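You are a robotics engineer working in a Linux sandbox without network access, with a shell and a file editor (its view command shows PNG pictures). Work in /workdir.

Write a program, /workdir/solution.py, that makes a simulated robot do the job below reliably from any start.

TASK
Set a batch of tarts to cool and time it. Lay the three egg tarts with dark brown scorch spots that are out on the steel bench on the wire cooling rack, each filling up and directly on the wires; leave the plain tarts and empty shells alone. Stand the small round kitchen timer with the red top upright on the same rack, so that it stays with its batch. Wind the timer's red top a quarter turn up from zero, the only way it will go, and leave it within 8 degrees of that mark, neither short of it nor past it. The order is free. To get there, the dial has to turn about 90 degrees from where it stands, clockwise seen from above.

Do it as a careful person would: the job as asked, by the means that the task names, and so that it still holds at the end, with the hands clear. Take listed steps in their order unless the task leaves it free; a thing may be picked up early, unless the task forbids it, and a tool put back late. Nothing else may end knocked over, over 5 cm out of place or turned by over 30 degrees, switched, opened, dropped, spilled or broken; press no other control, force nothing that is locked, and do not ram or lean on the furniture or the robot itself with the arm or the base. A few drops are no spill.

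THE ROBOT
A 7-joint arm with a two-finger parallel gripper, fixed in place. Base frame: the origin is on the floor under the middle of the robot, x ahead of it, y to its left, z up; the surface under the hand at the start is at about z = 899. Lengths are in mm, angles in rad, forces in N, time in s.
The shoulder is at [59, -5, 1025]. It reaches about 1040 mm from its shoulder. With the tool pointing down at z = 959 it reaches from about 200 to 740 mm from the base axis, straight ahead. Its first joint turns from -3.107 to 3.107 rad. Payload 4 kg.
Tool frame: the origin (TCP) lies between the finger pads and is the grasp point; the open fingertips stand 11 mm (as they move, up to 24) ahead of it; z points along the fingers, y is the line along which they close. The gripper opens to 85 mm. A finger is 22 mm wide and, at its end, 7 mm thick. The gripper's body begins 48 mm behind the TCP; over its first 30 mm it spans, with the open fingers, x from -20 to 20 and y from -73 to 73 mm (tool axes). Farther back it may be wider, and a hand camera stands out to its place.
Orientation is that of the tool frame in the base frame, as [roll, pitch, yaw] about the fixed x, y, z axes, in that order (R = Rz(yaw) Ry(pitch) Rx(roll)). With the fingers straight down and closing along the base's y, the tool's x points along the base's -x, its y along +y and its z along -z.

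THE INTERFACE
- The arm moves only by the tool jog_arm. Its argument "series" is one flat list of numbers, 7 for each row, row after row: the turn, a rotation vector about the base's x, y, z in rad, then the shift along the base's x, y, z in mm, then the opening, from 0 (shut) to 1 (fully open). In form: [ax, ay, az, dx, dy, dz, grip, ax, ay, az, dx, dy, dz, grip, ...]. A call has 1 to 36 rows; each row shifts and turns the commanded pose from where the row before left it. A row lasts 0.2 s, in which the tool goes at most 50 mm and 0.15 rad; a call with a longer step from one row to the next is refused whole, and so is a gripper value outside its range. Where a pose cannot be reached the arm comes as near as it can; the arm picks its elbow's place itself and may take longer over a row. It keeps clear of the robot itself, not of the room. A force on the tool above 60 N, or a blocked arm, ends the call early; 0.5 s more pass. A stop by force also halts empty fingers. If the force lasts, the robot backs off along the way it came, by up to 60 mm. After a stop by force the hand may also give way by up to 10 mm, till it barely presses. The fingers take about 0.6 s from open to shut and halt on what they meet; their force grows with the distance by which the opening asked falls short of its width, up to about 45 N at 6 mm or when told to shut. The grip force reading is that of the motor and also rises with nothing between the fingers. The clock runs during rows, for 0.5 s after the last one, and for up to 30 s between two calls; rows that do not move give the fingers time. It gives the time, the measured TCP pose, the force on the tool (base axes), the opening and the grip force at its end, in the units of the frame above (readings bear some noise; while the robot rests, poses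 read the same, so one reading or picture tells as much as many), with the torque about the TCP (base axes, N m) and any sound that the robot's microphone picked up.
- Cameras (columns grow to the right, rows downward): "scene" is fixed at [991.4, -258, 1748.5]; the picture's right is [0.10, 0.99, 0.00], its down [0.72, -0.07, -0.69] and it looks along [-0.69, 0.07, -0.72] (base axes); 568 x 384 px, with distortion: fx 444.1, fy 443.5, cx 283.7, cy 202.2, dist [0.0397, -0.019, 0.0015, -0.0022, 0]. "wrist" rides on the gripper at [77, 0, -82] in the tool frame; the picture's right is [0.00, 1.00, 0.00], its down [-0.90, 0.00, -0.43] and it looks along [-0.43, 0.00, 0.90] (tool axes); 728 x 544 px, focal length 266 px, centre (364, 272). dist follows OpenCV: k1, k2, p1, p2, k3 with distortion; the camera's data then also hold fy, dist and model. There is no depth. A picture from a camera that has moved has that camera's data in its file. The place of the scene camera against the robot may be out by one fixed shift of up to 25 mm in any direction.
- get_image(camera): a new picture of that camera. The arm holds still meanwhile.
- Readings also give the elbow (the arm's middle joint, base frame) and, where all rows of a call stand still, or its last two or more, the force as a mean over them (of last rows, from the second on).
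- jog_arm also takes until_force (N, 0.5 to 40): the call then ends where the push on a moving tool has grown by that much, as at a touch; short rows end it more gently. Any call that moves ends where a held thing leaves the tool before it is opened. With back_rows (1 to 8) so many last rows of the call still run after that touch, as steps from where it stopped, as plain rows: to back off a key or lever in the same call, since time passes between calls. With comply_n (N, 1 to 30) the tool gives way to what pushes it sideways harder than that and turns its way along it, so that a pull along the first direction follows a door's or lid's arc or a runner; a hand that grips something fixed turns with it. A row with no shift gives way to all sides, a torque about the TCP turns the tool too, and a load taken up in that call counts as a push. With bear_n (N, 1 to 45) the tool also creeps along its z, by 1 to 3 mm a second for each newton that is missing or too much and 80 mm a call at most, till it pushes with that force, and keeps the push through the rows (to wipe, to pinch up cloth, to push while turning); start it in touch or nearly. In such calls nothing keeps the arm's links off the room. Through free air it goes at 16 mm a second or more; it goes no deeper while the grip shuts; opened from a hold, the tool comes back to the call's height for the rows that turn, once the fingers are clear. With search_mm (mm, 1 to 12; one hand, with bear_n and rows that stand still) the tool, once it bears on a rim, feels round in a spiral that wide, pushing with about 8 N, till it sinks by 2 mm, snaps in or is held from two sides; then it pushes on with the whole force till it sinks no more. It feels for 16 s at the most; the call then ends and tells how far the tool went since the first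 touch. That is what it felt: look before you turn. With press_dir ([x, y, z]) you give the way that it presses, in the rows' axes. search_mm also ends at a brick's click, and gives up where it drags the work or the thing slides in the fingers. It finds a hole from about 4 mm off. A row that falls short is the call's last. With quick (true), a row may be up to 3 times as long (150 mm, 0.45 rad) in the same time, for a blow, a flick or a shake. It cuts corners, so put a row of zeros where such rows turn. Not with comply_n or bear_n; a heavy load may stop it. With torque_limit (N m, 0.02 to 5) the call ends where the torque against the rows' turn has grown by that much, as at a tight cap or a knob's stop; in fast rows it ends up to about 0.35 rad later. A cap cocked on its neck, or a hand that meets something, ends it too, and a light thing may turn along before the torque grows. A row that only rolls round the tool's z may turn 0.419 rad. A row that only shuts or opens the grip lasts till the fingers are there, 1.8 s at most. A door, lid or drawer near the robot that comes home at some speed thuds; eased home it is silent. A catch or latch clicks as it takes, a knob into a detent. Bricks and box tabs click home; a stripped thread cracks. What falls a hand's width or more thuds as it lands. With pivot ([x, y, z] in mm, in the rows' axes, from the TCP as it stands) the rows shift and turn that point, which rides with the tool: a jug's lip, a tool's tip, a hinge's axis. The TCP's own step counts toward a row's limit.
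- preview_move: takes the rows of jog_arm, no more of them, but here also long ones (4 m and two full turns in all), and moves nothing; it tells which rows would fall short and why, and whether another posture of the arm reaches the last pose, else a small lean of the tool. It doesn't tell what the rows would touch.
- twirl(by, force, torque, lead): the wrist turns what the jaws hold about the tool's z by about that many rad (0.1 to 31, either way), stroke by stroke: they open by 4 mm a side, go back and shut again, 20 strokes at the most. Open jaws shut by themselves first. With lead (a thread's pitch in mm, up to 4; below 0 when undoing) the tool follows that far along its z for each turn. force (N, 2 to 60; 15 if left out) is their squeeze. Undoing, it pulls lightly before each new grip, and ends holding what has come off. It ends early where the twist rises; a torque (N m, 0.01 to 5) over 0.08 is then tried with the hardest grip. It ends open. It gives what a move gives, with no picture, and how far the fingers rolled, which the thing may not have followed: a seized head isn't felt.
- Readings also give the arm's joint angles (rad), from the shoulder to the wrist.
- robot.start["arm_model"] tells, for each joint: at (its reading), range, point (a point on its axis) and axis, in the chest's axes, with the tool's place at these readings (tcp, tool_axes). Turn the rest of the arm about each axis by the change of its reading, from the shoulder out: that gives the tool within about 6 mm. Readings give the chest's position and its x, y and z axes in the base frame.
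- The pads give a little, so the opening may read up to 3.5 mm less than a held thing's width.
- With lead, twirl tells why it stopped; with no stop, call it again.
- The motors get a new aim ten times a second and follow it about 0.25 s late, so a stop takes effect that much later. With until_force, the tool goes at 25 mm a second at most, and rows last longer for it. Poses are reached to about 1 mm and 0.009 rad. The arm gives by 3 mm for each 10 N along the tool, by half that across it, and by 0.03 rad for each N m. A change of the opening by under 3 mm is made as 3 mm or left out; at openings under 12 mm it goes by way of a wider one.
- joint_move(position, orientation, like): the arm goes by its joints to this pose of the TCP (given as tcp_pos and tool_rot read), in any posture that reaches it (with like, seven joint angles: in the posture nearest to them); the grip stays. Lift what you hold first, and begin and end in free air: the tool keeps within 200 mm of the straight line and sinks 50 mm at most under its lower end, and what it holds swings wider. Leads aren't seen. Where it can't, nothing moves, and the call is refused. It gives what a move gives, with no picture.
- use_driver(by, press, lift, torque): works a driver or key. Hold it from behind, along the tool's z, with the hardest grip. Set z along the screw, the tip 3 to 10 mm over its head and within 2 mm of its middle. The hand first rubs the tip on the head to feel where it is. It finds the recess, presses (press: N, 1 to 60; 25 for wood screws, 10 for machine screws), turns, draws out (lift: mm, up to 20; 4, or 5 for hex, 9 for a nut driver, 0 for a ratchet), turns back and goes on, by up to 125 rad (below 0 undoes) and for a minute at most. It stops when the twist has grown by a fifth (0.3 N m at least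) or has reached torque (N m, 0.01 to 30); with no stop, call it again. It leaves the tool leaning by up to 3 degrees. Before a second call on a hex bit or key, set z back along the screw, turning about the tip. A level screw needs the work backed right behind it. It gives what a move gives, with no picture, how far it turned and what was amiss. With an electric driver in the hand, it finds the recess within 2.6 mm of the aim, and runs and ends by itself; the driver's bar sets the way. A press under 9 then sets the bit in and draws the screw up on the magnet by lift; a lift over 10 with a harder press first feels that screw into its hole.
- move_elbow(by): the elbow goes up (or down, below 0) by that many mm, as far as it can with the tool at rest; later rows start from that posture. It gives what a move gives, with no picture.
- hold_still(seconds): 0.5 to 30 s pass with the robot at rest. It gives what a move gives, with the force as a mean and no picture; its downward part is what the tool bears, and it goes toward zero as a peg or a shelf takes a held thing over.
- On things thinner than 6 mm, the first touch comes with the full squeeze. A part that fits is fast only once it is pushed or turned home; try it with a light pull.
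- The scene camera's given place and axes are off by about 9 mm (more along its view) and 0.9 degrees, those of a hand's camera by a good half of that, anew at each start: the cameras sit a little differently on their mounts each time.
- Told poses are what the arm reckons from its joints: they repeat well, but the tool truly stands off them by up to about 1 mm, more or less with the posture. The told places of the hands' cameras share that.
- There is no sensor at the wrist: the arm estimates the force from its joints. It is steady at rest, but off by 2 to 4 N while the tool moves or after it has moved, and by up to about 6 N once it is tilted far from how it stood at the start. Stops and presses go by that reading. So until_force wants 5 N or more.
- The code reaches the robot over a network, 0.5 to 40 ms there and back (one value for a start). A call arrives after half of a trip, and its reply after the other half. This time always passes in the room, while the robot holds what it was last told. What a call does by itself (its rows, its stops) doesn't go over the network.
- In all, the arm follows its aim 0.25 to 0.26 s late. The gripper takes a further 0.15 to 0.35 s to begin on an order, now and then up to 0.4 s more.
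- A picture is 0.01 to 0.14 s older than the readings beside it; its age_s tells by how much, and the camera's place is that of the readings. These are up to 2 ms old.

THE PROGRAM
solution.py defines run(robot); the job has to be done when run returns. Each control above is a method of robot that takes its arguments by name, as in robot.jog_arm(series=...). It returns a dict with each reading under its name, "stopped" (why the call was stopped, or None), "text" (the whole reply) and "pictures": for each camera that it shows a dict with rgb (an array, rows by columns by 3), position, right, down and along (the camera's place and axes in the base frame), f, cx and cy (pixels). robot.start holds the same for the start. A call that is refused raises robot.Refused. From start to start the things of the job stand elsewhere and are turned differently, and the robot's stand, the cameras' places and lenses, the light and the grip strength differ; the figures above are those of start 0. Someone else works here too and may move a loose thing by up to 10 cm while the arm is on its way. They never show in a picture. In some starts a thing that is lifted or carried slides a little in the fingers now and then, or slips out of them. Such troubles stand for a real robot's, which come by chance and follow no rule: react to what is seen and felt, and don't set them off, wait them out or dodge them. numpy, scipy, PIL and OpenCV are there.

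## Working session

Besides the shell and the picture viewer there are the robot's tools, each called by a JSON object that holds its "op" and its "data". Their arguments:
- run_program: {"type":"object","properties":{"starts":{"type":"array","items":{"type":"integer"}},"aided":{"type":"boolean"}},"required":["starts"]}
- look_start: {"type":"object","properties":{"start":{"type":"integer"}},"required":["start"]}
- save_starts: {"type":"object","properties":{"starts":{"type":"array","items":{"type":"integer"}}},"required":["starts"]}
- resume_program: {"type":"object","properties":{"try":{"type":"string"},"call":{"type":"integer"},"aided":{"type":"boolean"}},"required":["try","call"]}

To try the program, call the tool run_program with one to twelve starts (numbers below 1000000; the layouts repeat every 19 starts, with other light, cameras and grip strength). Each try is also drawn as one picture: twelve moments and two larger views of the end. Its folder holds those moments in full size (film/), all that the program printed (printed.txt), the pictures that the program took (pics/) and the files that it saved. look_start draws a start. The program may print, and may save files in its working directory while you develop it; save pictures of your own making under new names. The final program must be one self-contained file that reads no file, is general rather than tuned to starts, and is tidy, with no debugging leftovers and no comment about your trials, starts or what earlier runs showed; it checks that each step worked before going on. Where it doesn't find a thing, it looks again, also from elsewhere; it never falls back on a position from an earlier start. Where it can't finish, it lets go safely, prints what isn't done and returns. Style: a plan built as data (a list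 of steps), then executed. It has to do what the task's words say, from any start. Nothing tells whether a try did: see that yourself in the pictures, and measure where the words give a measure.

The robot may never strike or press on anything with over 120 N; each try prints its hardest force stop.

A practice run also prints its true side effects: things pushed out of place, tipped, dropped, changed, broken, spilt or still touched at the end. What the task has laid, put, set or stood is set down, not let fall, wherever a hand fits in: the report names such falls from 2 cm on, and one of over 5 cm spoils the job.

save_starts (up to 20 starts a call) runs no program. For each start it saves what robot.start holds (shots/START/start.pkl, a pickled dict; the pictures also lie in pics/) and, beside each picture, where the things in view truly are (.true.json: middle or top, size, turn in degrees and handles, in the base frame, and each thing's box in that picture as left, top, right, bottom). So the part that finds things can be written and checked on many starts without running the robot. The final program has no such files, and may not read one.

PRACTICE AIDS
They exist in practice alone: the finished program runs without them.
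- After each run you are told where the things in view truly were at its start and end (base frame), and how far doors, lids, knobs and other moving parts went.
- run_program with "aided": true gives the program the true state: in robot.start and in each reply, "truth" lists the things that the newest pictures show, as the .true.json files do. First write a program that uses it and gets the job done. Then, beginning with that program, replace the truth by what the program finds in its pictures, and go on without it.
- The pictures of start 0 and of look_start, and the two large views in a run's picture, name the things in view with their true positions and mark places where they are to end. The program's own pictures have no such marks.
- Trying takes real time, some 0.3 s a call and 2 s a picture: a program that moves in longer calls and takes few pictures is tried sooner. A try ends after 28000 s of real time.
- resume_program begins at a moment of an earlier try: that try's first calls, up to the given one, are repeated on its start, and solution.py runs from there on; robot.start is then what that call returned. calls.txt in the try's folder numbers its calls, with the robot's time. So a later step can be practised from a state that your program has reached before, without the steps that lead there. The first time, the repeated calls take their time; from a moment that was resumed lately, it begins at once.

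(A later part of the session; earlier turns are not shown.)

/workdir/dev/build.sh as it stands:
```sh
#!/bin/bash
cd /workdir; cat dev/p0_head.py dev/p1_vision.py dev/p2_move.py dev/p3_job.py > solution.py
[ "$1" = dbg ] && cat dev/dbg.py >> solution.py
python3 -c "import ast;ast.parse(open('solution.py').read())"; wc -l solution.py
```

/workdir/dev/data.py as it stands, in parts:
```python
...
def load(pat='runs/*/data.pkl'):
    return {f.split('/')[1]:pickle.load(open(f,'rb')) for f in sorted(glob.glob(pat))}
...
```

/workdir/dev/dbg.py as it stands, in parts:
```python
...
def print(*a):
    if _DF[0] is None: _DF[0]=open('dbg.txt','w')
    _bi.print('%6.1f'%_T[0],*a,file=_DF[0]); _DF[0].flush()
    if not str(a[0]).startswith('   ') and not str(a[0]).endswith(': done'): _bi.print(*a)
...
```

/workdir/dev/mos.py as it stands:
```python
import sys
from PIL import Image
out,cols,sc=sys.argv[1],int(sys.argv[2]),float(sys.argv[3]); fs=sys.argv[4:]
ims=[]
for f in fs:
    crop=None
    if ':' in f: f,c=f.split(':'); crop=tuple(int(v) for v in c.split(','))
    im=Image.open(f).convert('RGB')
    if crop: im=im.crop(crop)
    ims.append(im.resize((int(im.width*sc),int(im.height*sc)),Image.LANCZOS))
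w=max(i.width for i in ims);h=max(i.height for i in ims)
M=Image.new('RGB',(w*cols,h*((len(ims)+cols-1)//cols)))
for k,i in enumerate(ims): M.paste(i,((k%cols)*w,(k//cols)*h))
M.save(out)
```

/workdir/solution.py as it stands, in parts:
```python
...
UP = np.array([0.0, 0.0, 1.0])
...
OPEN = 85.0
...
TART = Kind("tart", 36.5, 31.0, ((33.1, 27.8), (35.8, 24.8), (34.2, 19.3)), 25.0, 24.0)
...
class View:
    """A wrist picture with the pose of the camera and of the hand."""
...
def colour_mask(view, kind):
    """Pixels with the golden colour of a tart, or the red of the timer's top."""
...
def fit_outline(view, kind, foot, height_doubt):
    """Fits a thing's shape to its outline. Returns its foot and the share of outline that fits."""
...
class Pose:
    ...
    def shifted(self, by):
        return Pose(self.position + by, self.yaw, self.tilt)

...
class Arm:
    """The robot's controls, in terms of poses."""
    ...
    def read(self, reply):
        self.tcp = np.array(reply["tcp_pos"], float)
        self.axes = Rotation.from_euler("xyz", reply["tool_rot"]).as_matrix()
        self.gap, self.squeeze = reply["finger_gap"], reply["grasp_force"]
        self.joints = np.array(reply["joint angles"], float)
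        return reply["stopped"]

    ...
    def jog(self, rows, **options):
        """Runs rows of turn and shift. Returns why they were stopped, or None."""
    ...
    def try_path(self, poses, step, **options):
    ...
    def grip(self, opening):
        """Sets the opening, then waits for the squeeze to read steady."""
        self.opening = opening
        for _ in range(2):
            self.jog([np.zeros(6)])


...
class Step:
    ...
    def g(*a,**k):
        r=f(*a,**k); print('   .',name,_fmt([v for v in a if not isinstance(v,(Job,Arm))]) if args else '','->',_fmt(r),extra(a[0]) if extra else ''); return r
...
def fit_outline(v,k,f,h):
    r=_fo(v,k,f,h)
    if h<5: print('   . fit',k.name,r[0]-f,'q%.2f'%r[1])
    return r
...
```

View /tmp/m1.png

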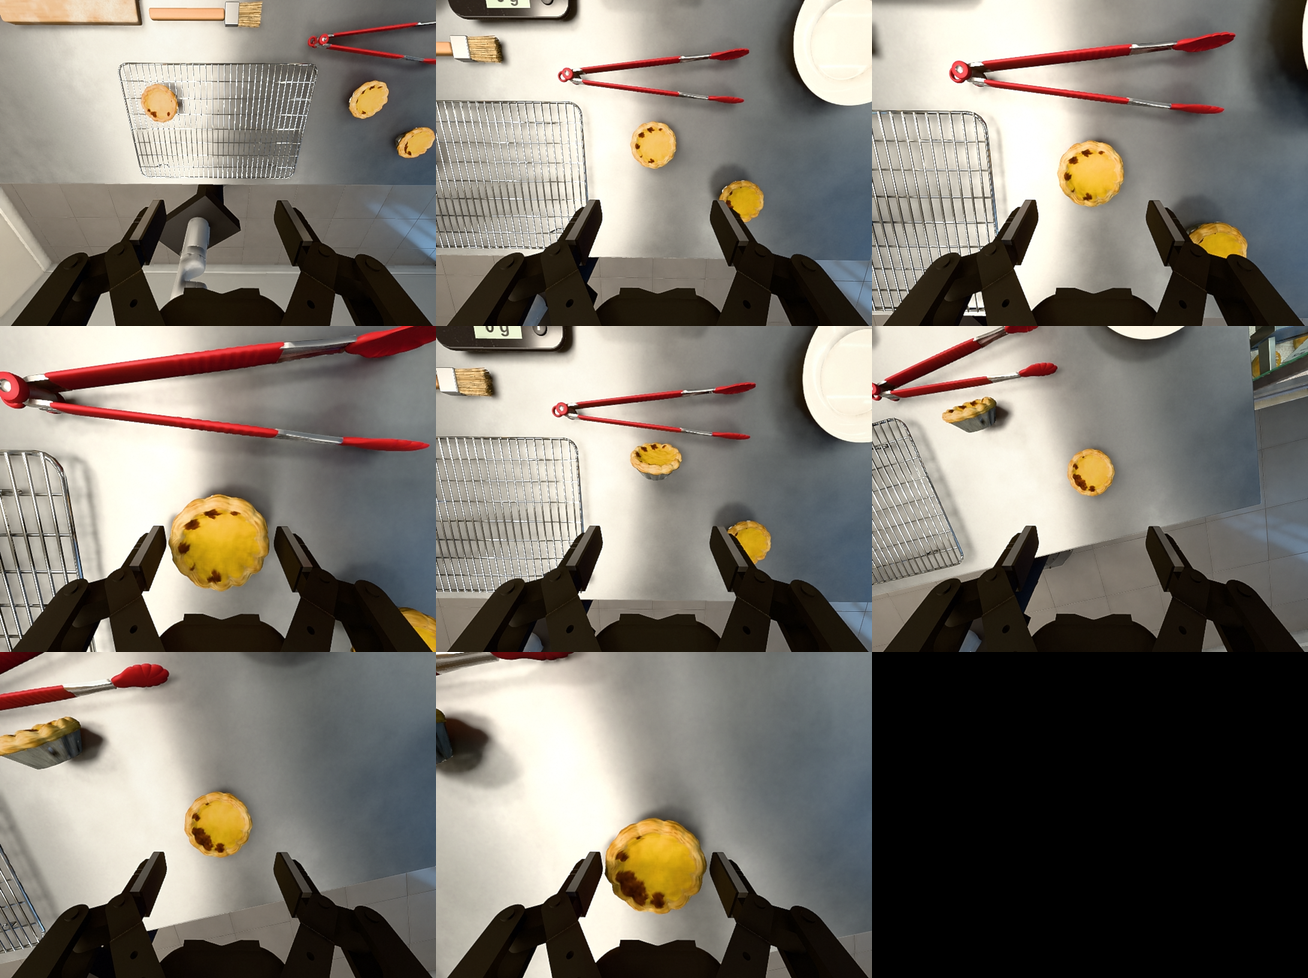

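```bash
cd /workdir && grep -n "" runs/012_start45/calls.txt | sed -n 38,50p | tr '\n' ';'; python3 - <<'E'
import pickle
C=pickle.load(open('runs/012_start45/calls.pkl','rb'))
for c in C:
    if 42<c['t']<52 or 72<c['t']<80 or 91<c['t']<99: print(c['t'],c['tcp_pos'],c['finger_gap'],c['grasp_force'],c['contact_force'],(c['stopped'] or '')[:50])
print(C[[i for i,c in enumerate(C) if c['t']>72.8][0]]['text'])
for r in ('012_start40','012_start42','012_start44'):
    C=pickle.load(open(f'runs/{r}/calls.pkl','rb')); print(r)
    for a,b,c,d in zip(C,C[1:],C[2:],C[3:]):
        if a['finger_gap']>80 and b['finger_gap']<80: print('  ',[(round(y['t']-x['t'],1),y['finger_gap'],y['grasp_force'],bool(y['stopped'])) for x,y in ((a,b),(b,c),(c,d))])
E
```

```text
38:38 69.2 s jog_arm;39:39 69.2 s get_image;40:40 70.3 s jog_arm;41:41 72.7 s jog_arm;42:42 72.7 s get_image;43:43 74.6 s jog_arm;44:44 76.1 s jog_arm;45:45 77.8 s jog_arm;46:46 79.1 s jog_arm;47:47 79.9 s jog_arm;48:48 81.8 s jog_arm;49:49 81.9 s get_image;50:50 85.8 s jog_arm;42.9 [522.6, -85.1, 918.9] 85.0 0.1 [-0.7, 0.6, -0.4] 
45.1 [522.4, -85.0, 918.5] 71.8 0.0 [0.1, 0.8, 0.0] 
46.5 [522.2, -84.9, 920.9] 61.9 2.4 [-0.2, 0.6, -0.3] stopped in row 1: the held thing left the tool; th
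48.4 [522.3, -84.9, 921.3] 60.5 5.0 [-0.2, 0.5, 2.3] 
49.1 [522.3, -84.9, 921.2] 60.5 4.9 [0.0, 0.6, 2.6] 
50.9 [522.2, -85.9, 957.0] 59.8 4.4 [-1.0, 0.3, -0.5] 
72.7 [222.7, -648.5, 920.7] 85.0 0.1 [-1.7, 0.1, -0.6] 
74.6 [221.4, -648.5, 923.0] 62.6 4.0 [-1.4, 1.3, 2.0] 
76.1 [221.8, -647.9, 921.1] 69.6 7.9 [-0.5, -0.1, -0.2] stopped in row 1: the held thing left the tool; th
77.8 [221.3, -648.4, 958.8] 61.9 0.1 [0.3, 0.5, -1.9] stopped in row 6: the held thing left the tool; th
79.1 [221.4, -648.4, 958.7] 84.7 0.2 [0.2, 0.5, -1.9] 
79.9 [221.4, -648.4, 958.7] 84.7 0.1 [0.2, 0.6, -1.8] 
91.3 [58.6, -702.3, 922.9] 84.7 0.1 [-1.5, 1.1, -0.2] 
93.5 [58.7, -703.2, 925.0] 63.3 4.2 [-0.1, 2.2, 3.4] 
94.2 [58.7, -703.2, 925.0] 63.3 4.7 [-0.1, 2.2, 3.3] 
96.3 [59.6, -702.9, 958.3] 64.4 0.0 [1.7, 0.1, -1.8] stopped in row 6: the held thing left the tool; th
97.5 [59.6, -702.9, 958.3] 85.0 0.1 [1.8, 0.1, -1.7] 
98.2 [59.7, -702.9, 958.3] 85.0 0.2 [1.7, 0.0, -1.7] 
t: 74.6
tcp_pos: [221.4, -648.5, 923.0]
tool_rot: [-3.14, -0.262, -0.686]
contact_force: [-1.4, 1.3, 2.0]
mean force: [-1.26, 1.15, 1.23]
moment: [-0.17, -0.13, -0.08]
finger_gap: 62.6
grasp_force: 4.0
joint angles: [-1.33, 0.813, 0.176, 1.061, -0.344, 1.105, 0.881]
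elbow: [128.1, -298.9, 1313.1]
joints allow a turn about the tool's z of: [4.189, -2.793]
chest position: [-0.1, 0.1, 1024.8]
chest axes: [[1.0, 0.0, 0.0], [0.0, 1.0, -0.0001], [0.0, 0.0001, 1.0]]
012_start40
   [(1.8, 62.0, 2.3, False), (0.8, 62.0, 2.5, False), (0.9, 58.7, 4.7, False)]
   [(1.2, 62.7, 3.7, False), (0.7, 62.4, 3.0, False), (1.8, 62.4, 2.6, False)]
   [(1.4, 63.4, 4.1, False), (0.7, 63.4, 4.1, False), (1.8, 62.7, 3.2, False)]
   [(1.4, 61.7, 29.2, False), (0.8, 61.7, 29.8, False), (2.5, 61.7, 29.4, False)]
   [(1.2, 62.0, 29.9, False), (0.7, 62.0, 29.3, False), (1.3, 62.0, 29.6, False)]
012_start42
   [(2.6, 63.5, 4.1, True), (1.2, 62.3, 3.5, False), (1.7, 62.3, 3.3, False)]
   [(1.4, 61.5, 41.6, False), (0.7, 61.5, 41.6, False), (2.7, 61.5, 42.4, False)]
   [(1.4, 62.3, 2.8, False), (0.7, 62.9, 3.7, False), (1.7, 62.3, 2.9, False)]
   [(2.5, 67.9, 24.6, True), (0.7, 62.9, 3.6, False), (1.7, 62.9, 3.2, False)]
   [(1.3, 61.5, 41.3, False), (0.7, 61.5, 41.1, False), (1.3, 61.5, 41.6, False)]
012_start44
   [(1.4, 61.9, 34.8, False), (0.7, 61.9, 34.8, False), (2.3, 61.9, 34.7, False)]
   [(1.1, 62.4, 7.4, False), (1.0, 63.2, 4.9, True), (1.7, 62.4, 2.6, False)]
   [(1.9, 62.4, 3.8, False), (0.7, 62.4, 3.3, False), (1.7, 62.4, 2.4, False)]
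   [(1.8, 62.8, 3.7, False), (0.7, 62.8, 4.3, False), (1.7, 62.4, 4.2, False)]
   [(1.3, 61.9, 35.2, False), (0.7, 61.9, 34.8, False), (1.3, 61.9, 35.1, False)]
```

```bash
cd /workdir && dev/build.sh dbg; cat >> solution.py <<'E'

def run(robot):
    import builtins
    P=builtins.print
    arm=Arm(robot); g=arm.pose
    def still(n=1):
        out=[]
        for i in range(n):
            t=arm.t; s=arm.jog([np.zeros(6)]); out.append(f"{arm.t-t:.1f}s {arm.gap}/{arm.squeeze}{'!' if s else ''} z{arm.tcp[2]-g.position[2]:.1f}")
        return ' '.join(out)
    for dz,ops in ((0,[61.5]),(0,[74,61.5]),(0,[66]),(5,[61.5]),(5,[65]),(9,[61.5]),(0,[57])):
        arm.try_path([g.shifted(dz*UP)],5)
        P('dz',dz,ops)
        for o in ops: arm.opening=o; P('   ',o,still(4 if o<70 else 1))
        s=arm.try_path([g.shifted((dz+9)*UP)],5); P('    up',bool(s),arm.gap,arm.squeeze,still(4))
        robot.get_image(camera='wrist')
        s=arm.try_path([g.shifted((dz+1)*UP)],5); arm.grip(OPEN)
E
```

```text
1085 solution.py
```

{"op": "resume_program", "data": {"try": "012_start45", "call": 42}}

```text
start 45: the program ran to its end; ended at 161 s after 99 calls; force stops 0; side effects: none; picture: runs/013_start45/film.png
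truly, at the start (base frame, mm): portuguese egg tart middle [224.0, -648.0, 911.0], turned -70.0 degrees; cooling rack top [372.0, -365.0, 914.0], turned -129.0 degrees; portuguese egg tart middle [60.0, -703.0, 911.0], turned -73.0 degrees; portuguese egg tart middle [524.0, -86.0, 911.0], turned 58.0 degrees; kitchen timer middle [854.0, -114.0, 913.0], turned -172.0 degrees; dial middle [854.0, -114.0, 943.0], turned to 0.0 degrees (shut 0.0, open 355.0); cooling rack middle [372.0, -365.0, 905.0], turned -129.0 degrees; pastry brush middle [545.0, -477.0, 903.0], turned -129.0 degrees; fork-crimped curry puff middle [755.0, -340.0, 928.0], turned -129.0 degrees; floured pastry board middle [754.0, -341.0, 907.0], turned -129.0 degrees; pastry tool drawer middle [639.0, -98.0, 753.0], slid to 0.0 (shut 0.0, open 350.0)
truly, at the end (base frame, mm): portuguese egg tart middle [230.0, -654.0, 911.0], turned -73.0 degrees; cooling rack top [372.0, -365.0, 914.0], turned -129.0 degrees; portuguese egg tart middle [60.0, -703.0, 911.0], turned -73.0 degrees; portuguese egg tart middle [489.0, -311.0, 929.0], turned 61.0 degrees; kitchen timer middle [854.0, -114.0, 913.0], turned -172.0 degrees; dial middle [854.0, -114.0, 943.0], turned to 0.0 degrees (shut 0.0, open 355.0); tongs middle [312.0, -724.0, 911.0], turned -129.0 degrees; kitchen scale tare button middle [473.0, -660.0, 915.0], slid to -0.0 (shut 0.0, open 2.0); four-tart box middle [475.0, -841.0, 921.0], turned -129.0 degrees; cooling rack middle [372.0, -365.0, 905.0], turned -129.0 degrees; kitchen scale middle [574.0, -672.0, 905.0], turned -129.0 degrees; pastry brush middle [545.0, -477.0, 903.0], turned -129.0 degrees
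truly, parts that move: dial turns from 0 (shut) to 355 (open) degrees: 0 at the start, 0 to 0 on the way, 0 at the end; pastry tool drawer slides from 0 (shut) to 350 (open) mm: 0 at the start, 0 to 0 on the way, 0 at the end; mini oven temperature dial turns from 0 (shut) to 270 (open) degrees: 0 at the start, 0 to 0 on the way, 0 at the end; mini oven timer dial turns from 0 (shut) to 270 (open) degrees: 0 at the start, 0 to 0 on the way, 0 at the end; stationery drawer slides from 0 (shut) to 350 (open) mm: 0 at the start, 0 to 0 on the way, 0 at the end; kitchen scale tare button slides from 0 (shut) to 2 (open) mm: -0 at the start, -0 to -0 on the way, -0 at the end
dz 0 [61.5]
    61.5 1.8s 62.6/4.3 z1.8 1.5s 63.3/2.4 z-0.3 0.7s 63.7/2.7 z-0.4 0.8s 63.7/3.1 z-0.4
    up False 63.3 2.0 0.8s 63.3/2.1 z9.2 0.7s 63.3/2.0 z9.3 0.8s 63.3/2.1 z9.3 0.7s 63.3/2.2 z9.3
dz 0 [74, 61.5]
    74 1.3s 74.5/0.0 z0.7
    61.5 2.0s 62.6/3.9 z1.9 1.3s 63.3/3.1 z1.1 0.7s 63.3/2.9 z1.0 0.8s 63.3/3.2 z0.9
    up False 62.6 2.5 0.8s 62.6/2.2 z7.8 0.7s 62.6/2.5 z7.9 0.8s 62.6/2.1 z8.0 0.7s 62.6/2.6 z7.9
dz 0 [66]
    66 1.3s 63.7/14.5 z2.1 0.8s 67.9/3.4! z-0.8 1.4s 67.5/2.1! z-1.5 1.3s 67.2/0.9! z-1.5
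    up False 66.8 0.7 0.7s 66.8/1.4 z8.8 0.8s 66.8/0.3 z8.9 0.7s 67.2/0.3 z9.0 0.8s 66.8/0.9 z8.9
dz 5 [61.5]
    61.5 1.9s 62.6/4.3 z6.4 1.6s 63.3/3.0 z4.6 0.7s 63.3/3.1 z4.6 0.8s 63.3/2.7 z4.6
    up False 62.6 2.6 0.8s 62.6/2.6 z14.2 0.7s 62.6/2.6 z14.2 0.8s 62.6/2.7 z14.1 0.7s 62.6/2.3 z14.2
dz 5 [65]
    65 1.8s 65.5/1.8 z5.8 0.8s 65.5/1.8 z5.7 0.7s 65.5/1.9 z5.7 0.8s 65.5/2.0 z5.7
    up False 65.1 1.3 0.7s 65.1/1.4 z13.0 0.8s 65.1/1.0 z13.1 0.7s 65.1/1.2 z13.1 0.8s 65.1/1.8 z13.1
dz 9 [61.5]
    61.5 2.7s 62.3/0.3! z10.0 0.7s 63.3/1.7 z10.5 0.8s 63.3/2.6 z10.8 0.7s 63.3/1.8 z10.7
    up False 63.3 2.6 0.7s 63.3/2.5 z17.9 0.8s 63.3/2.8 z17.8 0.7s 63.3/2.3 z17.8 0.8s 63.3/2.6 z17.8
dz 0 [57]
    57 1.9s 59.1/4.0 z2.4 0.7s 59.5/4.9 z2.2 1.3s 59.5/5.9 z2.2 0.7s 59.5/5.8 z2.2
    up False 59.1 5.3 0.7s 59.1/4.7 z7.1 0.8s 59.1/5.1 z7.0 0.7s 59.1/4.5 z6.9 0.8s 59.1/4.8 z7.0
```

```bash
cd /workdir && sed -n 52,60p runs/012_start45/calls.txt | tr '\n' ';'; dev/build.sh dbg; cat >> solution.py <<'E'

def run(robot):
    import builtins
    P=builtins.print
    arm=Arm(robot); g=arm.pose
    def still(n=1):
        out=[]
        for i in range(n):
            t=arm.t; s=arm.jog([np.zeros(6)]); out.append(f"{arm.t-t:.1f}s {arm.gap}/{arm.squeeze}{'!' if s else ''} z{arm.tcp[2]-g.position[2]:.1f}")
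        return ' '.join(out)
    for o in (57,59,61.5,61.5,61.5):
        arm.try_path([g],5)
        arm.opening=o; P(o,still(2))
        s=arm.try_path([g.shifted(4*UP),g.shifted(36*UP)],8); P('    up',s and s[:20],arm.gap,arm.squeeze,still(2))
        robot.get_image(camera='wrist')
        if arm.squeeze<1: break
        s=arm.try_path([g.shifted(1*UP)],5); arm.grip(OPEN)
E
```

```text
52 87.4 s jog_arm;53 87.4 s get_image;54 88.8 s jog_arm;55 91.3 s jog_arm;56 91.3 s get_image;57 93.5 s jog_arm;58 94.2 s jog_arm;59 96.3 s jog_arm;60 97.5 s jog_arm;1085 solution.py
```

{"op": "resume_program", "data": {"try": "012_start45", "call": 56}}

```text
start 45: the program ran to its end; ended at 121 s after 27 calls; force stops 0; side effects: none; picture: runs/014_start45/film.png
truly, at the start (base frame, mm): portuguese egg tart middle [224.0, -648.0, 911.0], turned -70.0 degrees; cooling rack top [372.0, -365.0, 914.0], turned -129.0 degrees; portuguese egg tart middle [60.0, -703.0, 911.0], turned -73.0 degrees; portuguese egg tart middle [524.0, -86.0, 911.0], turned 58.0 degrees; kitchen timer middle [854.0, -114.0, 913.0], turned -172.0 degrees; dial middle [854.0, -114.0, 943.0], turned to 0.0 degrees (shut 0.0, open 355.0); cooling rack middle [372.0, -365.0, 905.0], turned -129.0 degrees; pastry brush middle [545.0, -477.0, 903.0], turned -129.0 degrees; fork-crimped curry puff middle [755.0, -340.0, 928.0], turned -129.0 degrees; floured pastry board middle [754.0, -341.0, 907.0], turned -129.0 degrees; pastry tool drawer middle [639.0, -98.0, 753.0], slid to 0.0 (shut 0.0, open 350.0)
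truly, at the end (base frame, mm): portuguese egg tart middle [247.0, -670.0, 922.0], turned -92.0 degrees; cooling rack top [372.0, -365.0, 914.0], turned -129.0 degrees; portuguese egg tart middle [63.0, -703.0, 911.0], turned -67.0 degrees; portuguese egg tart middle [489.0, -311.0, 929.0], turned 61.0 degrees; kitchen timer middle [854.0, -114.0, 913.0], turned -172.0 degrees; dial middle [854.0, -114.0, 943.0], turned to 0.0 degrees (shut 0.0, open 355.0); tongs middle [312.0, -724.0, 911.0], turned -129.0 degrees; kitchen scale tare button middle [473.0, -660.0, 915.0], slid to -0.0 (shut 0.0, open 2.0); four-tart box middle [475.0, -841.0, 921.0], turned -129.0 degrees
truly, parts that move: dial turns from 0 (shut) to 355 (open) degrees: 0 at the start, 0 to 0 on the way, 0 at the end; pastry tool drawer slides from 0 (shut) to 350 (open) mm: 0 at the start, 0 to 0 on the way, 0 at the end; kitchen scale tare button slides from 0 (shut) to 2 (open) mm: -0 at the start, -0 to -0 on the way, -0 at the end; four-tart box lid turns from 0 (shut) to 115 (open) degrees: 110.2 at the start, 110.2 to 110.2 on the way, 110.2 at the end
57 1.2s 61.6/8.3 z3.1 1.2s 59.5/7.7 z3.8
    up None 59.8 6.3 0.7s 59.8/6.3 z32.2 0.8s 59.8/6.0 z32.1
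59 1.2s 63.7/7.6 z3.4 1.7s 61.6/4.0 z0.3
    up None 61.6 3.8 0.8s 61.6/3.3 z35.5 0.7s 61.6/3.8 z35.6
61.5 1.1s 64.4/5.2 z2.1 1.8s 71.8/0.0! z0.3
    up None 61.6 0.1 0.7s 61.6/0.1 z35.4 0.8s 61.6/0.1 z35.5
```

```bash
cd /workdir && dev/build.sh dbg; cat >> solution.py <<'E'

def run(robot):
    import builtins,time
    P=builtins.print
    arm=Arm(robot); g=arm.pose
    def watch(n,dt):
        out=[]; t0=arm.t
        for i in range(n):
            r=robot.get_image(camera='scene'); out.append(f"{r['finger_gap']}/{r['grasp_force']}"); time.sleep(dt)
        return f"{r['t']-t0:.1f}s "+' '.join(out)
    for o in (61.5,61.5,57):
        arm.try_path([g],5)
        arm.opening=o; t=arm.t; s=arm.jog([np.array([0,0,0,0,0,1.5])]); P(o,round(arm.t-t,1),s,watch(26,0.08))
        t=arm.t; s=arm.jog([np.array([0,0,0,0,0,5.])]); P('  up',round(arm.t-t,1),s,watch(14,0.1))
        s=arm.try_path([g.shifted(1*UP)],5); arm.grip(OPEN)
E
```

```text
1085 solution.py
```

{"op": "resume_program", "data": {"try": "012_start45", "call": 56}}

```text
start 45: the program crashed; ended at 94 s after 3 calls; force stops 0; side effects: portuguese tart is still touched; picture: runs/015_start45/film.png
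truly, at the start (base frame, mm): portuguese egg tart middle [224.0, -648.0, 911.0], turned -70.0 degrees; cooling rack top [372.0, -365.0, 914.0], turned -129.0 degrees; portuguese egg tart middle [60.0, -703.0, 911.0], turned -73.0 degrees; portuguese egg tart middle [524.0, -86.0, 911.0], turned 58.0 degrees; kitchen timer middle [854.0, -114.0, 913.0], turned -172.0 degrees; dial middle [854.0, -114.0, 943.0], turned to 0.0 degrees (shut 0.0, open 355.0); cooling rack middle [372.0, -365.0, 905.0], turned -129.0 degrees; pastry brush middle [545.0, -477.0, 903.0], turned -129.0 degrees; fork-crimped curry puff middle [755.0, -340.0, 928.0], turned -129.0 degrees; floured pastry board middle [754.0, -341.0, 907.0], turned -129.0 degrees; pastry tool drawer middle [639.0, -98.0, 753.0], slid to 0.0 (shut 0.0, open 350.0)
truly, at the end (base frame, mm): portuguese egg tart middle [247.0, -670.0, 922.0], turned -92.0 degrees; cooling rack top [372.0, -365.0, 914.0], turned -129.0 degrees; portuguese egg tart middle [60.0, -704.0, 911.0], turned -73.0 degrees; portuguese egg tart middle [489.0, -311.0, 929.0], turned 61.0 degrees; kitchen timer middle [854.0, -114.0, 913.0], turned -172.0 degrees; dial middle [854.0, -114.0, 943.0], turned to 0.0 degrees (shut 0.0, open 355.0); tongs middle [312.0, -724.0, 911.0], turned -129.0 degrees; kitchen scale tare button middle [473.0, -660.0, 915.0], slid to -0.0 (shut 0.0, open 2.0); four-tart box middle [475.0, -841.0, 921.0], turned -129.0 degrees
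truly, parts that move: dial turns from 0 (shut) to 355 (open) degrees: 0 at the start, 0 to 0 on the way, 0 at the end; pastry tool drawer slides from 0 (shut) to 350 (open) mm: 0 at the start, 0 to 0 on the way, 0 at the end; kitchen scale tare button slides from 0 (shut) to 2 (open) mm: -0 at the start, -0 to -0 on the way, -0 at the end
Traceback (most recent call last):
  File "solution.py", line 1098, in run
    arm.opening=o; t=arm.t; s=arm.jog([np.array([0,0,0,0,0,1.5])]); P(o,round(arm.t-t,1),s,watch(26,0.08))
                                                                                           ~~~~~^^^^^^^^^
  File "solution.py", line 1094, in watch
    r=robot.get_image(camera='scene'); out.append(f"{r['finger_gap']}/{r['grasp_force']}"); time.sleep(dt)
                                                     ~^^^^^^^^^^^^^^
KeyError: 'finger_gap'
```

```bash
cd /workdir && dev/build.sh dbg; cat >> solution.py <<'E'

def run(robot):
    import builtins,time
    P=builtins.print
    arm=Arm(robot); g=arm.pose
    def width(rgb):
        dark=(rgb[335:400].max(axis=2)<75).sum(axis=0)>12
        c=np.nonzero(dark[215:515])[0]+215
        rows=(rgb[440:470].max(axis=2)<70).mean(axis=0)>0.5
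        c=np.nonzero(rows[60:670])[0]
        return c.max()-c.min()
    def watch(n,dt):
        out=[]
        for i in range(n):
            r=robot.get_image(camera='wrist'); out.append(str(width(r['pictures']['wrist']['rgb']))); time.sleep(dt)
        return ' '.join(out)
    P('open',watch(1,0))
    for o in (61.5,61.5):
        arm.try_path([g],5)
        arm.opening=o; t=arm.t; s=arm.jog([np.array([0,0,0,0,0,1.5])]); P(o,round(arm.t-t,1),s,arm.gap,arm.squeeze,watch(24,0.08))
        t=arm.t; s=arm.jog([np.array([0,0,0,0,0,5.])]); P('  up',round(arm.t-t,1),s,arm.gap,arm.squeeze,watch(12,0.1))
        s=arm.try_path([g.shifted(1*UP)],5); arm.grip(OPEN)
E
```

```text
1085 solution.py
```

{"op": "resume_program", "data": {"try": "012_start45", "call": 56}}

```text
start 45: the program ran to its end; ended at 114 s after 85 calls; force stops 0; side effects: none; picture: runs/016_start45/film.png
truly, at the start (base frame, mm): portuguese egg tart middle [224.0, -648.0, 911.0], turned -70.0 degrees; cooling rack top [372.0, -365.0, 914.0], turned -129.0 degrees; portuguese egg tart middle [60.0, -703.0, 911.0], turned -73.0 degrees; portuguese egg tart middle [524.0, -86.0, 911.0], turned 58.0 degrees; kitchen timer middle [854.0, -114.0, 913.0], turned -172.0 degrees; dial middle [854.0, -114.0, 943.0], turned to 0.0 degrees (shut 0.0, open 355.0); cooling rack middle [372.0, -365.0, 905.0], turned -129.0 degrees; pastry brush middle [545.0, -477.0, 903.0], turned -129.0 degrees; fork-crimped curry puff middle [755.0, -340.0, 928.0], turned -129.0 degrees; floured pastry board middle [754.0, -341.0, 907.0], turned -129.0 degrees; pastry tool drawer middle [639.0, -98.0, 753.0], slid to 0.0 (shut 0.0, open 350.0)
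truly, at the end (base frame, mm): portuguese egg tart middle [247.0, -670.0, 922.0], turned -92.0 degrees; cooling rack top [372.0, -365.0, 914.0], turned -129.0 degrees; portuguese egg tart middle [61.0, -705.0, 911.0], turned -73.0 degrees; portuguese egg tart middle [489.0, -311.0, 929.0], turned 61.0 degrees; kitchen timer middle [854.0, -114.0, 913.0], turned -172.0 degrees; dial middle [854.0, -114.0, 943.0], turned to 0.0 degrees (shut 0.0, open 355.0); tongs middle [312.0, -724.0, 911.0], turned -129.0 degrees; kitchen scale tare button middle [473.0, -660.0, 915.0], slid to -0.0 (shut 0.0, open 2.0); four-tart box middle [475.0, -841.0, 921.0], turned -129.0 degrees
truly, parts that move: dial turns from 0 (shut) to 355 (open) degrees: 0 at the start, 0 to 0 on the way, 0 at the end; pastry tool drawer slides from 0 (shut) to 350 (open) mm: 0 at the start, 0 to 0 on the way, 0 at the end; kitchen scale tare button slides from 0 (shut) to 2 (open) mm: -0 at the start, -0 to -0 on the way, -0 at the end
open 560
61.5 1.3 None 64.4 4.4 492 492 492 490 488 488 488 488 490 490 490 490 490 490 490 490 489 489 489 490 489 489 489 489
  up 3.9 None 63.3 3.3 488 488 488 488 488 488 488 488 488 488 488 488
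61.5 1.3 None 65.1 5.3 494 494 492 490 488 489 488 488 488 490 489 489 489 489 489 490 488 489 489 489 489 488 489 489
  up 3.8 None 63.3 3.5 488 488 488 488 488 488 488 488 488 488 488 488
```

```bash
cd /workdir && dev/build.sh dbg; cat >> solution.py <<'E'

def run(robot):
    import builtins,time
    P=builtins.print
    arm=Arm(robot); g=arm.pose
    def call(rows):
        t=arm.t; s=arm.read(robot.jog_arm(series=[float(v) for dz,o in rows for v in (0,0,0,0,0,dz,o/85)]))
        return f"{arm.t-t-0.2*len(rows)-0.5:+.1f}s {arm.gap}/{arm.squeeze}{'!' if s else ''}"
    for name,rows in (('moving',[(1.5,61.5)]),('still',[(0,61.5)]),('ramp',[(0.4,75),(0.4,71.5),(0.4,68),(0.4,64.8),(0.4,61.5)]),('still58',[(0,58)]),('moving58',[(1.5,58)])):
        P(name)
        for k in range(4):
            arm.opening=OPEN; arm.try_path([g],5); o=rows[-1][1]
            P('  ',call(rows),'|',call([(0,o)]),'|',call([(0,o)]),'| up',call([(2,o)]*3),'|',call([(0,o)]),'|',call([(1,o),(-1,o)]*6))
            arm.opening=o; arm.try_path([g.shifted(1*UP)],5); arm.grip(OPEN)
E
```

```text
1085 solution.py
```

{"op": "resume_program", "data": {"try": "012_start45", "call": 56}}

```text
start 45: the program ran to its end; ended at 341 s after 200 calls; force stops 0; side effects: none; picture: runs/017_start45/film.png
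truly, at the start (base frame, mm): portuguese egg tart middle [224.0, -648.0, 911.0], turned -70.0 degrees; cooling rack top [372.0, -365.0, 914.0], turned -129.0 degrees; portuguese egg tart middle [60.0, -703.0, 911.0], turned -73.0 degrees; portuguese egg tart middle [524.0, -86.0, 911.0], turned 58.0 degrees; kitchen timer middle [854.0, -114.0, 913.0], turned -172.0 degrees; dial middle [854.0, -114.0, 943.0], turned to 0.0 degrees (shut 0.0, open 355.0); cooling rack middle [372.0, -365.0, 905.0], turned -129.0 degrees; pastry brush middle [545.0, -477.0, 903.0], turned -129.0 degrees; fork-crimped curry puff middle [755.0, -340.0, 928.0], turned -129.0 degrees; floured pastry board middle [754.0, -341.0, 907.0], turned -129.0 degrees; pastry tool drawer middle [639.0, -98.0, 753.0], slid to 0.0 (shut 0.0, open 350.0)
truly, at the end (base frame, mm): portuguese egg tart middle [247.0, -670.0, 922.0], turned -92.0 degrees; cooling rack top [372.0, -365.0, 914.0], turned -129.0 degrees; portuguese egg tart middle [68.0, -715.0, 911.0], turned -65.0 degrees; portuguese egg tart middle [489.0, -311.0, 929.0], turned 61.0 degrees; kitchen timer middle [854.0, -114.0, 913.0], turned -172.0 degrees; dial middle [854.0, -114.0, 943.0], turned to 0.0 degrees (shut 0.0, open 355.0); tongs middle [312.0, -724.0, 911.0], turned -129.0 degrees; kitchen scale tare button middle [473.0, -660.0, 915.0], slid to -0.0 (shut 0.0, open 2.0); four-tart box middle [475.0, -841.0, 921.0], turned -129.0 degrees
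truly, parts that move: dial turns from 0 (shut) to 355 (open) degrees: 0 at the start, 0 to 0 on the way, 0 at the end; pastry tool drawer slides from 0 (shut) to 350 (open) mm: 0 at the start, 0 to 0 on the way, 0 at the end; kitchen scale tare button slides from 0 (shut) to 2 (open) mm: -0 at the start, -0 to -0 on the way, -0 at the end
moving
   +0.6s 64.8/4.5 | +0.5s 63.3/4.5 | +0.1s 63.3/5.0 | up +0.5s 59.1/12.1 | -0.1s 63.3/2.6! | +0.0s 63.7/3.2
   +0.5s 64.8/5.0 | +0.6s 63.3/3.6 | +0.0s 63.7/3.8 | up +0.1s 63.3/3.1 | +0.1s 63.3/2.3 | -0.0s 63.3/3.2
   +0.6s 64.4/10.6 | +0.9s 64.0/8.6 | +1.3s 62.3/3.9 | up -0.3s 66.1/0.5! | +1.5s 64.0/7.0 | +0.2s 63.3/2.9
   +0.5s 62.3/6.4 | +0.7s 62.6/5.9! | +0.7s 62.6/3.6 | up +0.1s 62.3/2.5 | +0.0s 62.3/2.2 | +0.0s 62.3/2.9
still
   +1.8s 62.3/3.2! | -0.0s 62.3/3.3 | +0.1s 62.3/2.6 | up -0.0s 62.3/3.1 | +0.1s 62.3/3.2 | -0.0s 62.3/2.8
   +0.5s 64.0/4.9 | +1.0s 68.2/11.6! | +0.1s 59.8/13.7 | up -0.3s 63.7/5.7! | +0.5s 67.2/11.0! | -0.3s 62.6/3.2!
   +1.4s 58.1/11.0 | +0.0s 64.0/7.1! | +1.2s 63.3/1.5 | up -0.0s 63.3/2.1 | +0.1s 63.3/1.8 | +0.0s 63.3/2.1
   +0.6s 63.7/4.2 | -0.0s 62.6/3.3 | +0.1s 62.6/3.7 | up -0.0s 62.3/2.2 | +0.1s 62.3/2.8 | +0.0s 62.3/2.6
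ramp
   +0.9s 59.1/14.0 | +0.2s 62.6/4.8! | +0.4s 71.8/1.3! | up +0.9s 62.3/6.1 | +0.3s 67.2/10.8! | +0.1s 62.3/2.9
   +1.1s 62.3/2.8 | +0.1s 62.3/2.9 | -0.0s 62.3/2.4 | up +0.1s 62.3/2.4 | +0.0s 62.3/2.9 | +0.1s 62.3/1.6
   +1.1s 62.3/2.4 | +0.0s 62.3/2.5 | +0.1s 62.3/2.1 | up +0.2s 62.3/2.1 | -0.0s 62.3/2.4 | +0.1s 62.3/2.3
   +0.7s 61.2/4.3 | -0.0s 61.2/3.9 | +0.1s 61.2/4.1 | up -0.0s 60.9/3.8 | +0.1s 60.9/2.9 | -0.0s 60.9/3.3
still58
   +1.6s 59.8/4.4 | -0.0s 59.8/4.3 | +0.1s 59.8/5.4 | up -0.0s 59.5/4.0 | +0.1s 59.5/4.4 | +0.0s 59.5/4.3
   +1.4s 56.0/14.1 | -0.0s 59.5/3.0! | -0.0s 59.8/3.2 | up +0.0s 59.5/3.2 | +0.1s 59.5/3.7 | +0.1s 59.5/3.0
   +0.9s 59.5/2.4 | +0.1s 59.8/3.4 | -0.0s 59.8/3.1 | up +0.1s 59.8/3.6 | -0.0s 59.8/3.6 | +0.1s 59.8/3.0
   +1.2s 58.8/19.5 | +0.1s 59.5/3.2! | -0.0s 59.5/3.0 | up +0.1s 59.5/3.3 | -0.0s 59.5/3.6 | +0.1s 59.5/3.2
moving58
   +0.6s 59.5/8.0 | +0.9s 59.5/2.3! | -0.0s 59.5/3.1 | up +0.1s 59.5/2.9 | +0.0s 59.5/2.8 | +0.1s 59.5/2.9
   +0.5s 60.9/9.5 | +0.8s 59.5/2.9 | +0.1s 59.5/3.3 | up +0.6s 58.4/6.0 | +0.2s 60.5/4.6! | -0.0s 59.1/3.2
   +0.6s 60.5/4.2 | +0.6s 59.5/3.8 | -0.0s 59.5/4.0 | up +0.1s 59.1/3.5 | +0.6s 59.5/2.6! | +0.1s 59.5/2.7
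   +0.6s 59.1/8.9 | +0.0s 59.1/3.9 | +1.4s 58.8/2.1 | up +0.0s 59.1/3.3 | +0.1s 59.1/2.7 | -0.0s 59.1/2.9
```

```bash
cd /workdir && dev/build.sh dbg; cat > dev/exp_grip.py <<'E'

def run(robot):
    import builtins,time
    P=builtins.print
    arm=Arm(robot); g=arm.pose; mount=np.array(MOUNT)
    def snap():
        return View(robot.get_image(camera='wrist')['pictures']['wrist'],arm.tcp,arm.axes,arm.gap,mount)
    def call(rows):
        t=arm.t; s=arm.read(robot.jog_arm(series=[float(v) for dz,o in rows for v in (0,0,0,0,0,dz,o/85)]))
        ex=arm.t-t-0.2*len(rows)-0.5
        return ex>0.25 or bool(s), f"{'*' if ex>0.25 else ''}{arm.gap:.0f}/{arm.squeeze:.1f}{'!' if s else ''}"
    def row(v):
        m=colour_mask(v,TART)[250:520,280:450]; return np.nonzero(m)[0].mean()
    foot=g.position-24*UP
    for o in LEVELS:
        P(o)
        for k in range(CYCLES):
            arm.opening=OPEN
            f,q=fit_outline(snap(),TART,foot,1.0); foot[:2]=f[:2]
            if q<0.4: P('lost',q); return
            g=Pose(foot+24*UP,g.yaw,g.tilt); arm.try_path([g],5)
            out=[]
            for i in range(5):
                ev,s=call([(0,o)]); out.append(s)
                if not ev: break
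            r0=row(snap())
            out+=['| up',call([(3.3,o)]*3)[1],call([(1,o),(-1,o)]*6)[1],'slid %.0f px'%(row(snap())-r0)]
            P('  ',*out)
            arm.opening=o; arm.try_path([g.shifted(1*UP)],5); arm.try_path([g.shifted(1*UP)],5); arm.grip(OPEN)
E
cat dev/exp_grip.py >> solution.py; echo 'MOUNT=[-3.2,-5.6,-5.0]; LEVELS=(60,57.5,55); CYCLES=8' >> solution.py
```

```text
1085 solution.py
```

{"op": "resume_program", "data": {"try": "012_start45", "call": 56}}

```text
start 45: the program ran to its end; ended at 392 s after 307 calls; force stops 0; side effects: none; picture: runs/018_start45/film.png
truly, at the start (base frame, mm): portuguese egg tart middle [224.0, -648.0, 911.0], turned -70.0 degrees; cooling rack top [372.0, -365.0, 914.0], turned -129.0 degrees; portuguese egg tart middle [60.0, -703.0, 911.0], turned -73.0 degrees; portuguese egg tart middle [524.0, -86.0, 911.0], turned 58.0 degrees; kitchen timer middle [854.0, -114.0, 913.0], turned -172.0 degrees; dial middle [854.0, -114.0, 943.0], turned to 0.0 degrees (shut 0.0, open 355.0); cooling rack middle [372.0, -365.0, 905.0], turned -129.0 degrees; pastry brush middle [545.0, -477.0, 903.0], turned -129.0 degrees; fork-crimped curry puff middle [755.0, -340.0, 928.0], turned -129.0 degrees; floured pastry board middle [754.0, -341.0, 907.0], turned -129.0 degrees; pastry tool drawer middle [639.0, -98.0, 753.0], slid to 0.0 (shut 0.0, open 350.0)
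truly, at the end (base frame, mm): portuguese egg tart middle [247.0, -670.0, 922.0], turned -92.0 degrees; cooling rack top [372.0, -365.0, 914.0], turned -129.0 degrees; portuguese egg tart middle [64.0, -732.0, 911.0], turned -66.0 degrees; portuguese egg tart middle [489.0, -311.0, 929.0], turned 61.0 degrees; kitchen timer middle [854.0, -114.0, 913.0], turned -172.0 degrees; dial middle [854.0, -114.0, 943.0], turned to 0.0 degrees (shut 0.0, open 355.0); tongs middle [312.0, -724.0, 911.0], turned -129.0 degrees; kitchen scale tare button middle [473.0, -660.0, 915.0], slid to -0.0 (shut 0.0, open 2.0); four-tart box middle [475.0, -841.0, 921.0], turned -129.0 degrees
truly, parts that move: dial turns from 0 (shut) to 355 (open) degrees: 0 at the start, 0 to 0 on the way, 0 at the end; pastry tool drawer slides from 0 (shut) to 350 (open) mm: 0 at the start, 0 to 0 on the way, 0 at the end; kitchen scale tare button slides from 0 (shut) to 2 (open) mm: -0 at the start, -0 to -0 on the way, -0 at the end
60
   *64/6.0 *62/3.5 62/4.6 | up 62/4.4 62/3.3 slid -1 px
   *62/4.7 62/4.5 | up 62/4.2 62/4.5 slid -0 px
   *62/4.7 62/5.0 | up 62/4.1 62/4.0 slid 0 px
   *62/4.4 62/5.3 | up 62/4.4 62/4.4 slid -0 px
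   *62/3.7 *62/4.7 62/5.5 | up 62/3.9 62/4.2 slid 0 px
   *62/3.3 62/5.0 | up 62/2.9 62/4.3 slid -1 px
   *62/5.2 62/5.3 | up *62/3.4 62/3.9 slid -1 px
   *61/2.7 *68/14.9! *62/4.6 *62/4.3 62/4.2 | up 62/3.5 62/3.4 slid -0 px
57.5
   *61/6.0 *60/6.0 60/6.1 | up 60/5.6 60/5.5 slid 0 px
   *59/3.6 *60/6.2 60/5.9 | up 60/4.9 60/4.8 slid -0 px
   *61/7.3 *60/5.2 60/6.1 | up 60/4.6 60/5.0 slid -1 px
   *62/5.9 *60/5.1 60/4.9 | up 60/4.9 60/4.7 slid -0 px
   *62/6.5 *60/5.5 60/6.1 | up 60/5.2 60/4.5 slid -0 px
   *61/5.9 *60/6.2 60/5.7 | up 60/5.4 60/4.9 slid -0 px
   *62/7.9 *60/6.0 60/6.2 | up *60/5.5 60/5.4 slid -1 px
   *62/7.5 *60/5.7 60/5.6 | up 60/4.9 60/4.8 slid 0 px
55
   *59/6.9 *58/7.2 59/7.4 | up 58/7.5 58/6.5 slid 0 px
   *60/8.7 *58/7.7 58/8.1 | up 58/7.1 58/6.7 slid 0 px
   *60/10.0 *58/5.9 58/6.6 | up 58/6.2 58/6.9 slid 0 px
   *58/5.3 *58/7.3 58/7.8 | up *58/6.6 58/6.6 slid 0 px
   *60/9.0 *58/7.6 58/7.0 | up 58/6.4 58/6.2 slid 0 px
   *59/7.2 *58/7.6 58/7.2 | up 58/6.5 58/7.0 slid 0 px
   *58/6.0 58/6.7 | up 58/5.3 58/5.8 slid 0 px
   *58/7.4 58/7.6 | up *58/5.3 58/5.9 slid 0 px
```

```bash
cd /workdir && dev/build.sh dbg; cat >> solution.py <<'E'

def run(robot):
    import builtins
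    P=builtins.print
    arm=Arm(robot); g=arm.pose
    robot.get_image(camera='wrist')
    for o in (58,52,48,44):
        arm.grip(o); arm.jog([np.zeros(6)]*4); P(o,(arm.gap,arm.squeeze))
    robot.get_image(camera='wrist')
    arm.grip(85.); arm.try_path([g],15); arm.jog([np.zeros(6)]*20)
    robot.get_image(camera='wrist'); arm.try_path([g.shifted(60*UP)],15)
E
```

```text
1085 solution.py
```

{"op": "resume_program", "data": {"try": "012_start45", "call": 56}}

```text
start 45: the program ran to its end; ended at 117 s after 20 calls; force stops 0; side effects: portuguese tart broken; picture: runs/019_start45/film.png
truly, at the start (base frame, mm): portuguese egg tart middle [224.0, -648.0, 911.0], turned -70.0 degrees; cooling rack top [372.0, -365.0, 914.0], turned -129.0 degrees; portuguese egg tart middle [60.0, -703.0, 911.0], turned -73.0 degrees; portuguese egg tart middle [524.0, -86.0, 911.0], turned 58.0 degrees; kitchen timer middle [854.0, -114.0, 913.0], turned -172.0 degrees; dial middle [854.0, -114.0, 943.0], turned to 0.0 degrees (shut 0.0, open 355.0); cooling rack middle [372.0, -365.0, 905.0], turned -129.0 degrees; pastry brush middle [545.0, -477.0, 903.0], turned -129.0 degrees; fork-crimped curry puff middle [755.0, -340.0, 928.0], turned -129.0 degrees; floured pastry board middle [754.0, -341.0, 907.0], turned -129.0 degrees; pastry tool drawer middle [639.0, -98.0, 753.0], slid to 0.0 (shut 0.0, open 350.0)
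truly, at the end (base frame, mm): portuguese egg tart middle [247.0, -670.0, 922.0], turned -92.0 degrees; cooling rack top [372.0, -365.0, 914.0], turned -129.0 degrees; portuguese egg tart middle [60.0, -706.0, 911.0], turned -73.0 degrees; portuguese egg tart middle [489.0, -311.0, 929.0], turned 61.0 degrees; kitchen timer middle [854.0, -114.0, 913.0], turned -172.0 degrees; dial middle [854.0, -114.0, 943.0], turned to 0.0 degrees (shut 0.0, open 355.0); tongs middle [312.0, -724.0, 911.0], turned -129.0 degrees; kitchen scale tare button middle [473.0, -660.0, 915.0], slid to -0.0 (shut 0.0, open 2.0); four-tart box middle [475.0, -841.0, 921.0], turned -129.0 degrees
truly, parts that move: dial turns from 0 (shut) to 355 (open) degrees: 0 at the start, 0 to 0 on the way, 0 at the end; pastry tool drawer slides from 0 (shut) to 350 (open) mm: 0 at the start, 0 to 0 on the way, 0 at the end; kitchen scale tare button slides from 0 (shut) to 2 (open) mm: -0 at the start, -0 to -0 on the way, -0 at the end
58 (61.2, 6.4)
52 (55.6, 8.0)
48 (52.1, 10.2)
44 (48.6, 11.3)
```

```bash
cd /workdir && d=$(ls -d runs/*_start45 | tail -1); python3 dev/mos.py /tmp/m1.png 3 1.3 $(ls $d/pics/*wrist.png | tail -3 | sed 's/$/:200,180,530,510/')
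```

```text
(no output)
```

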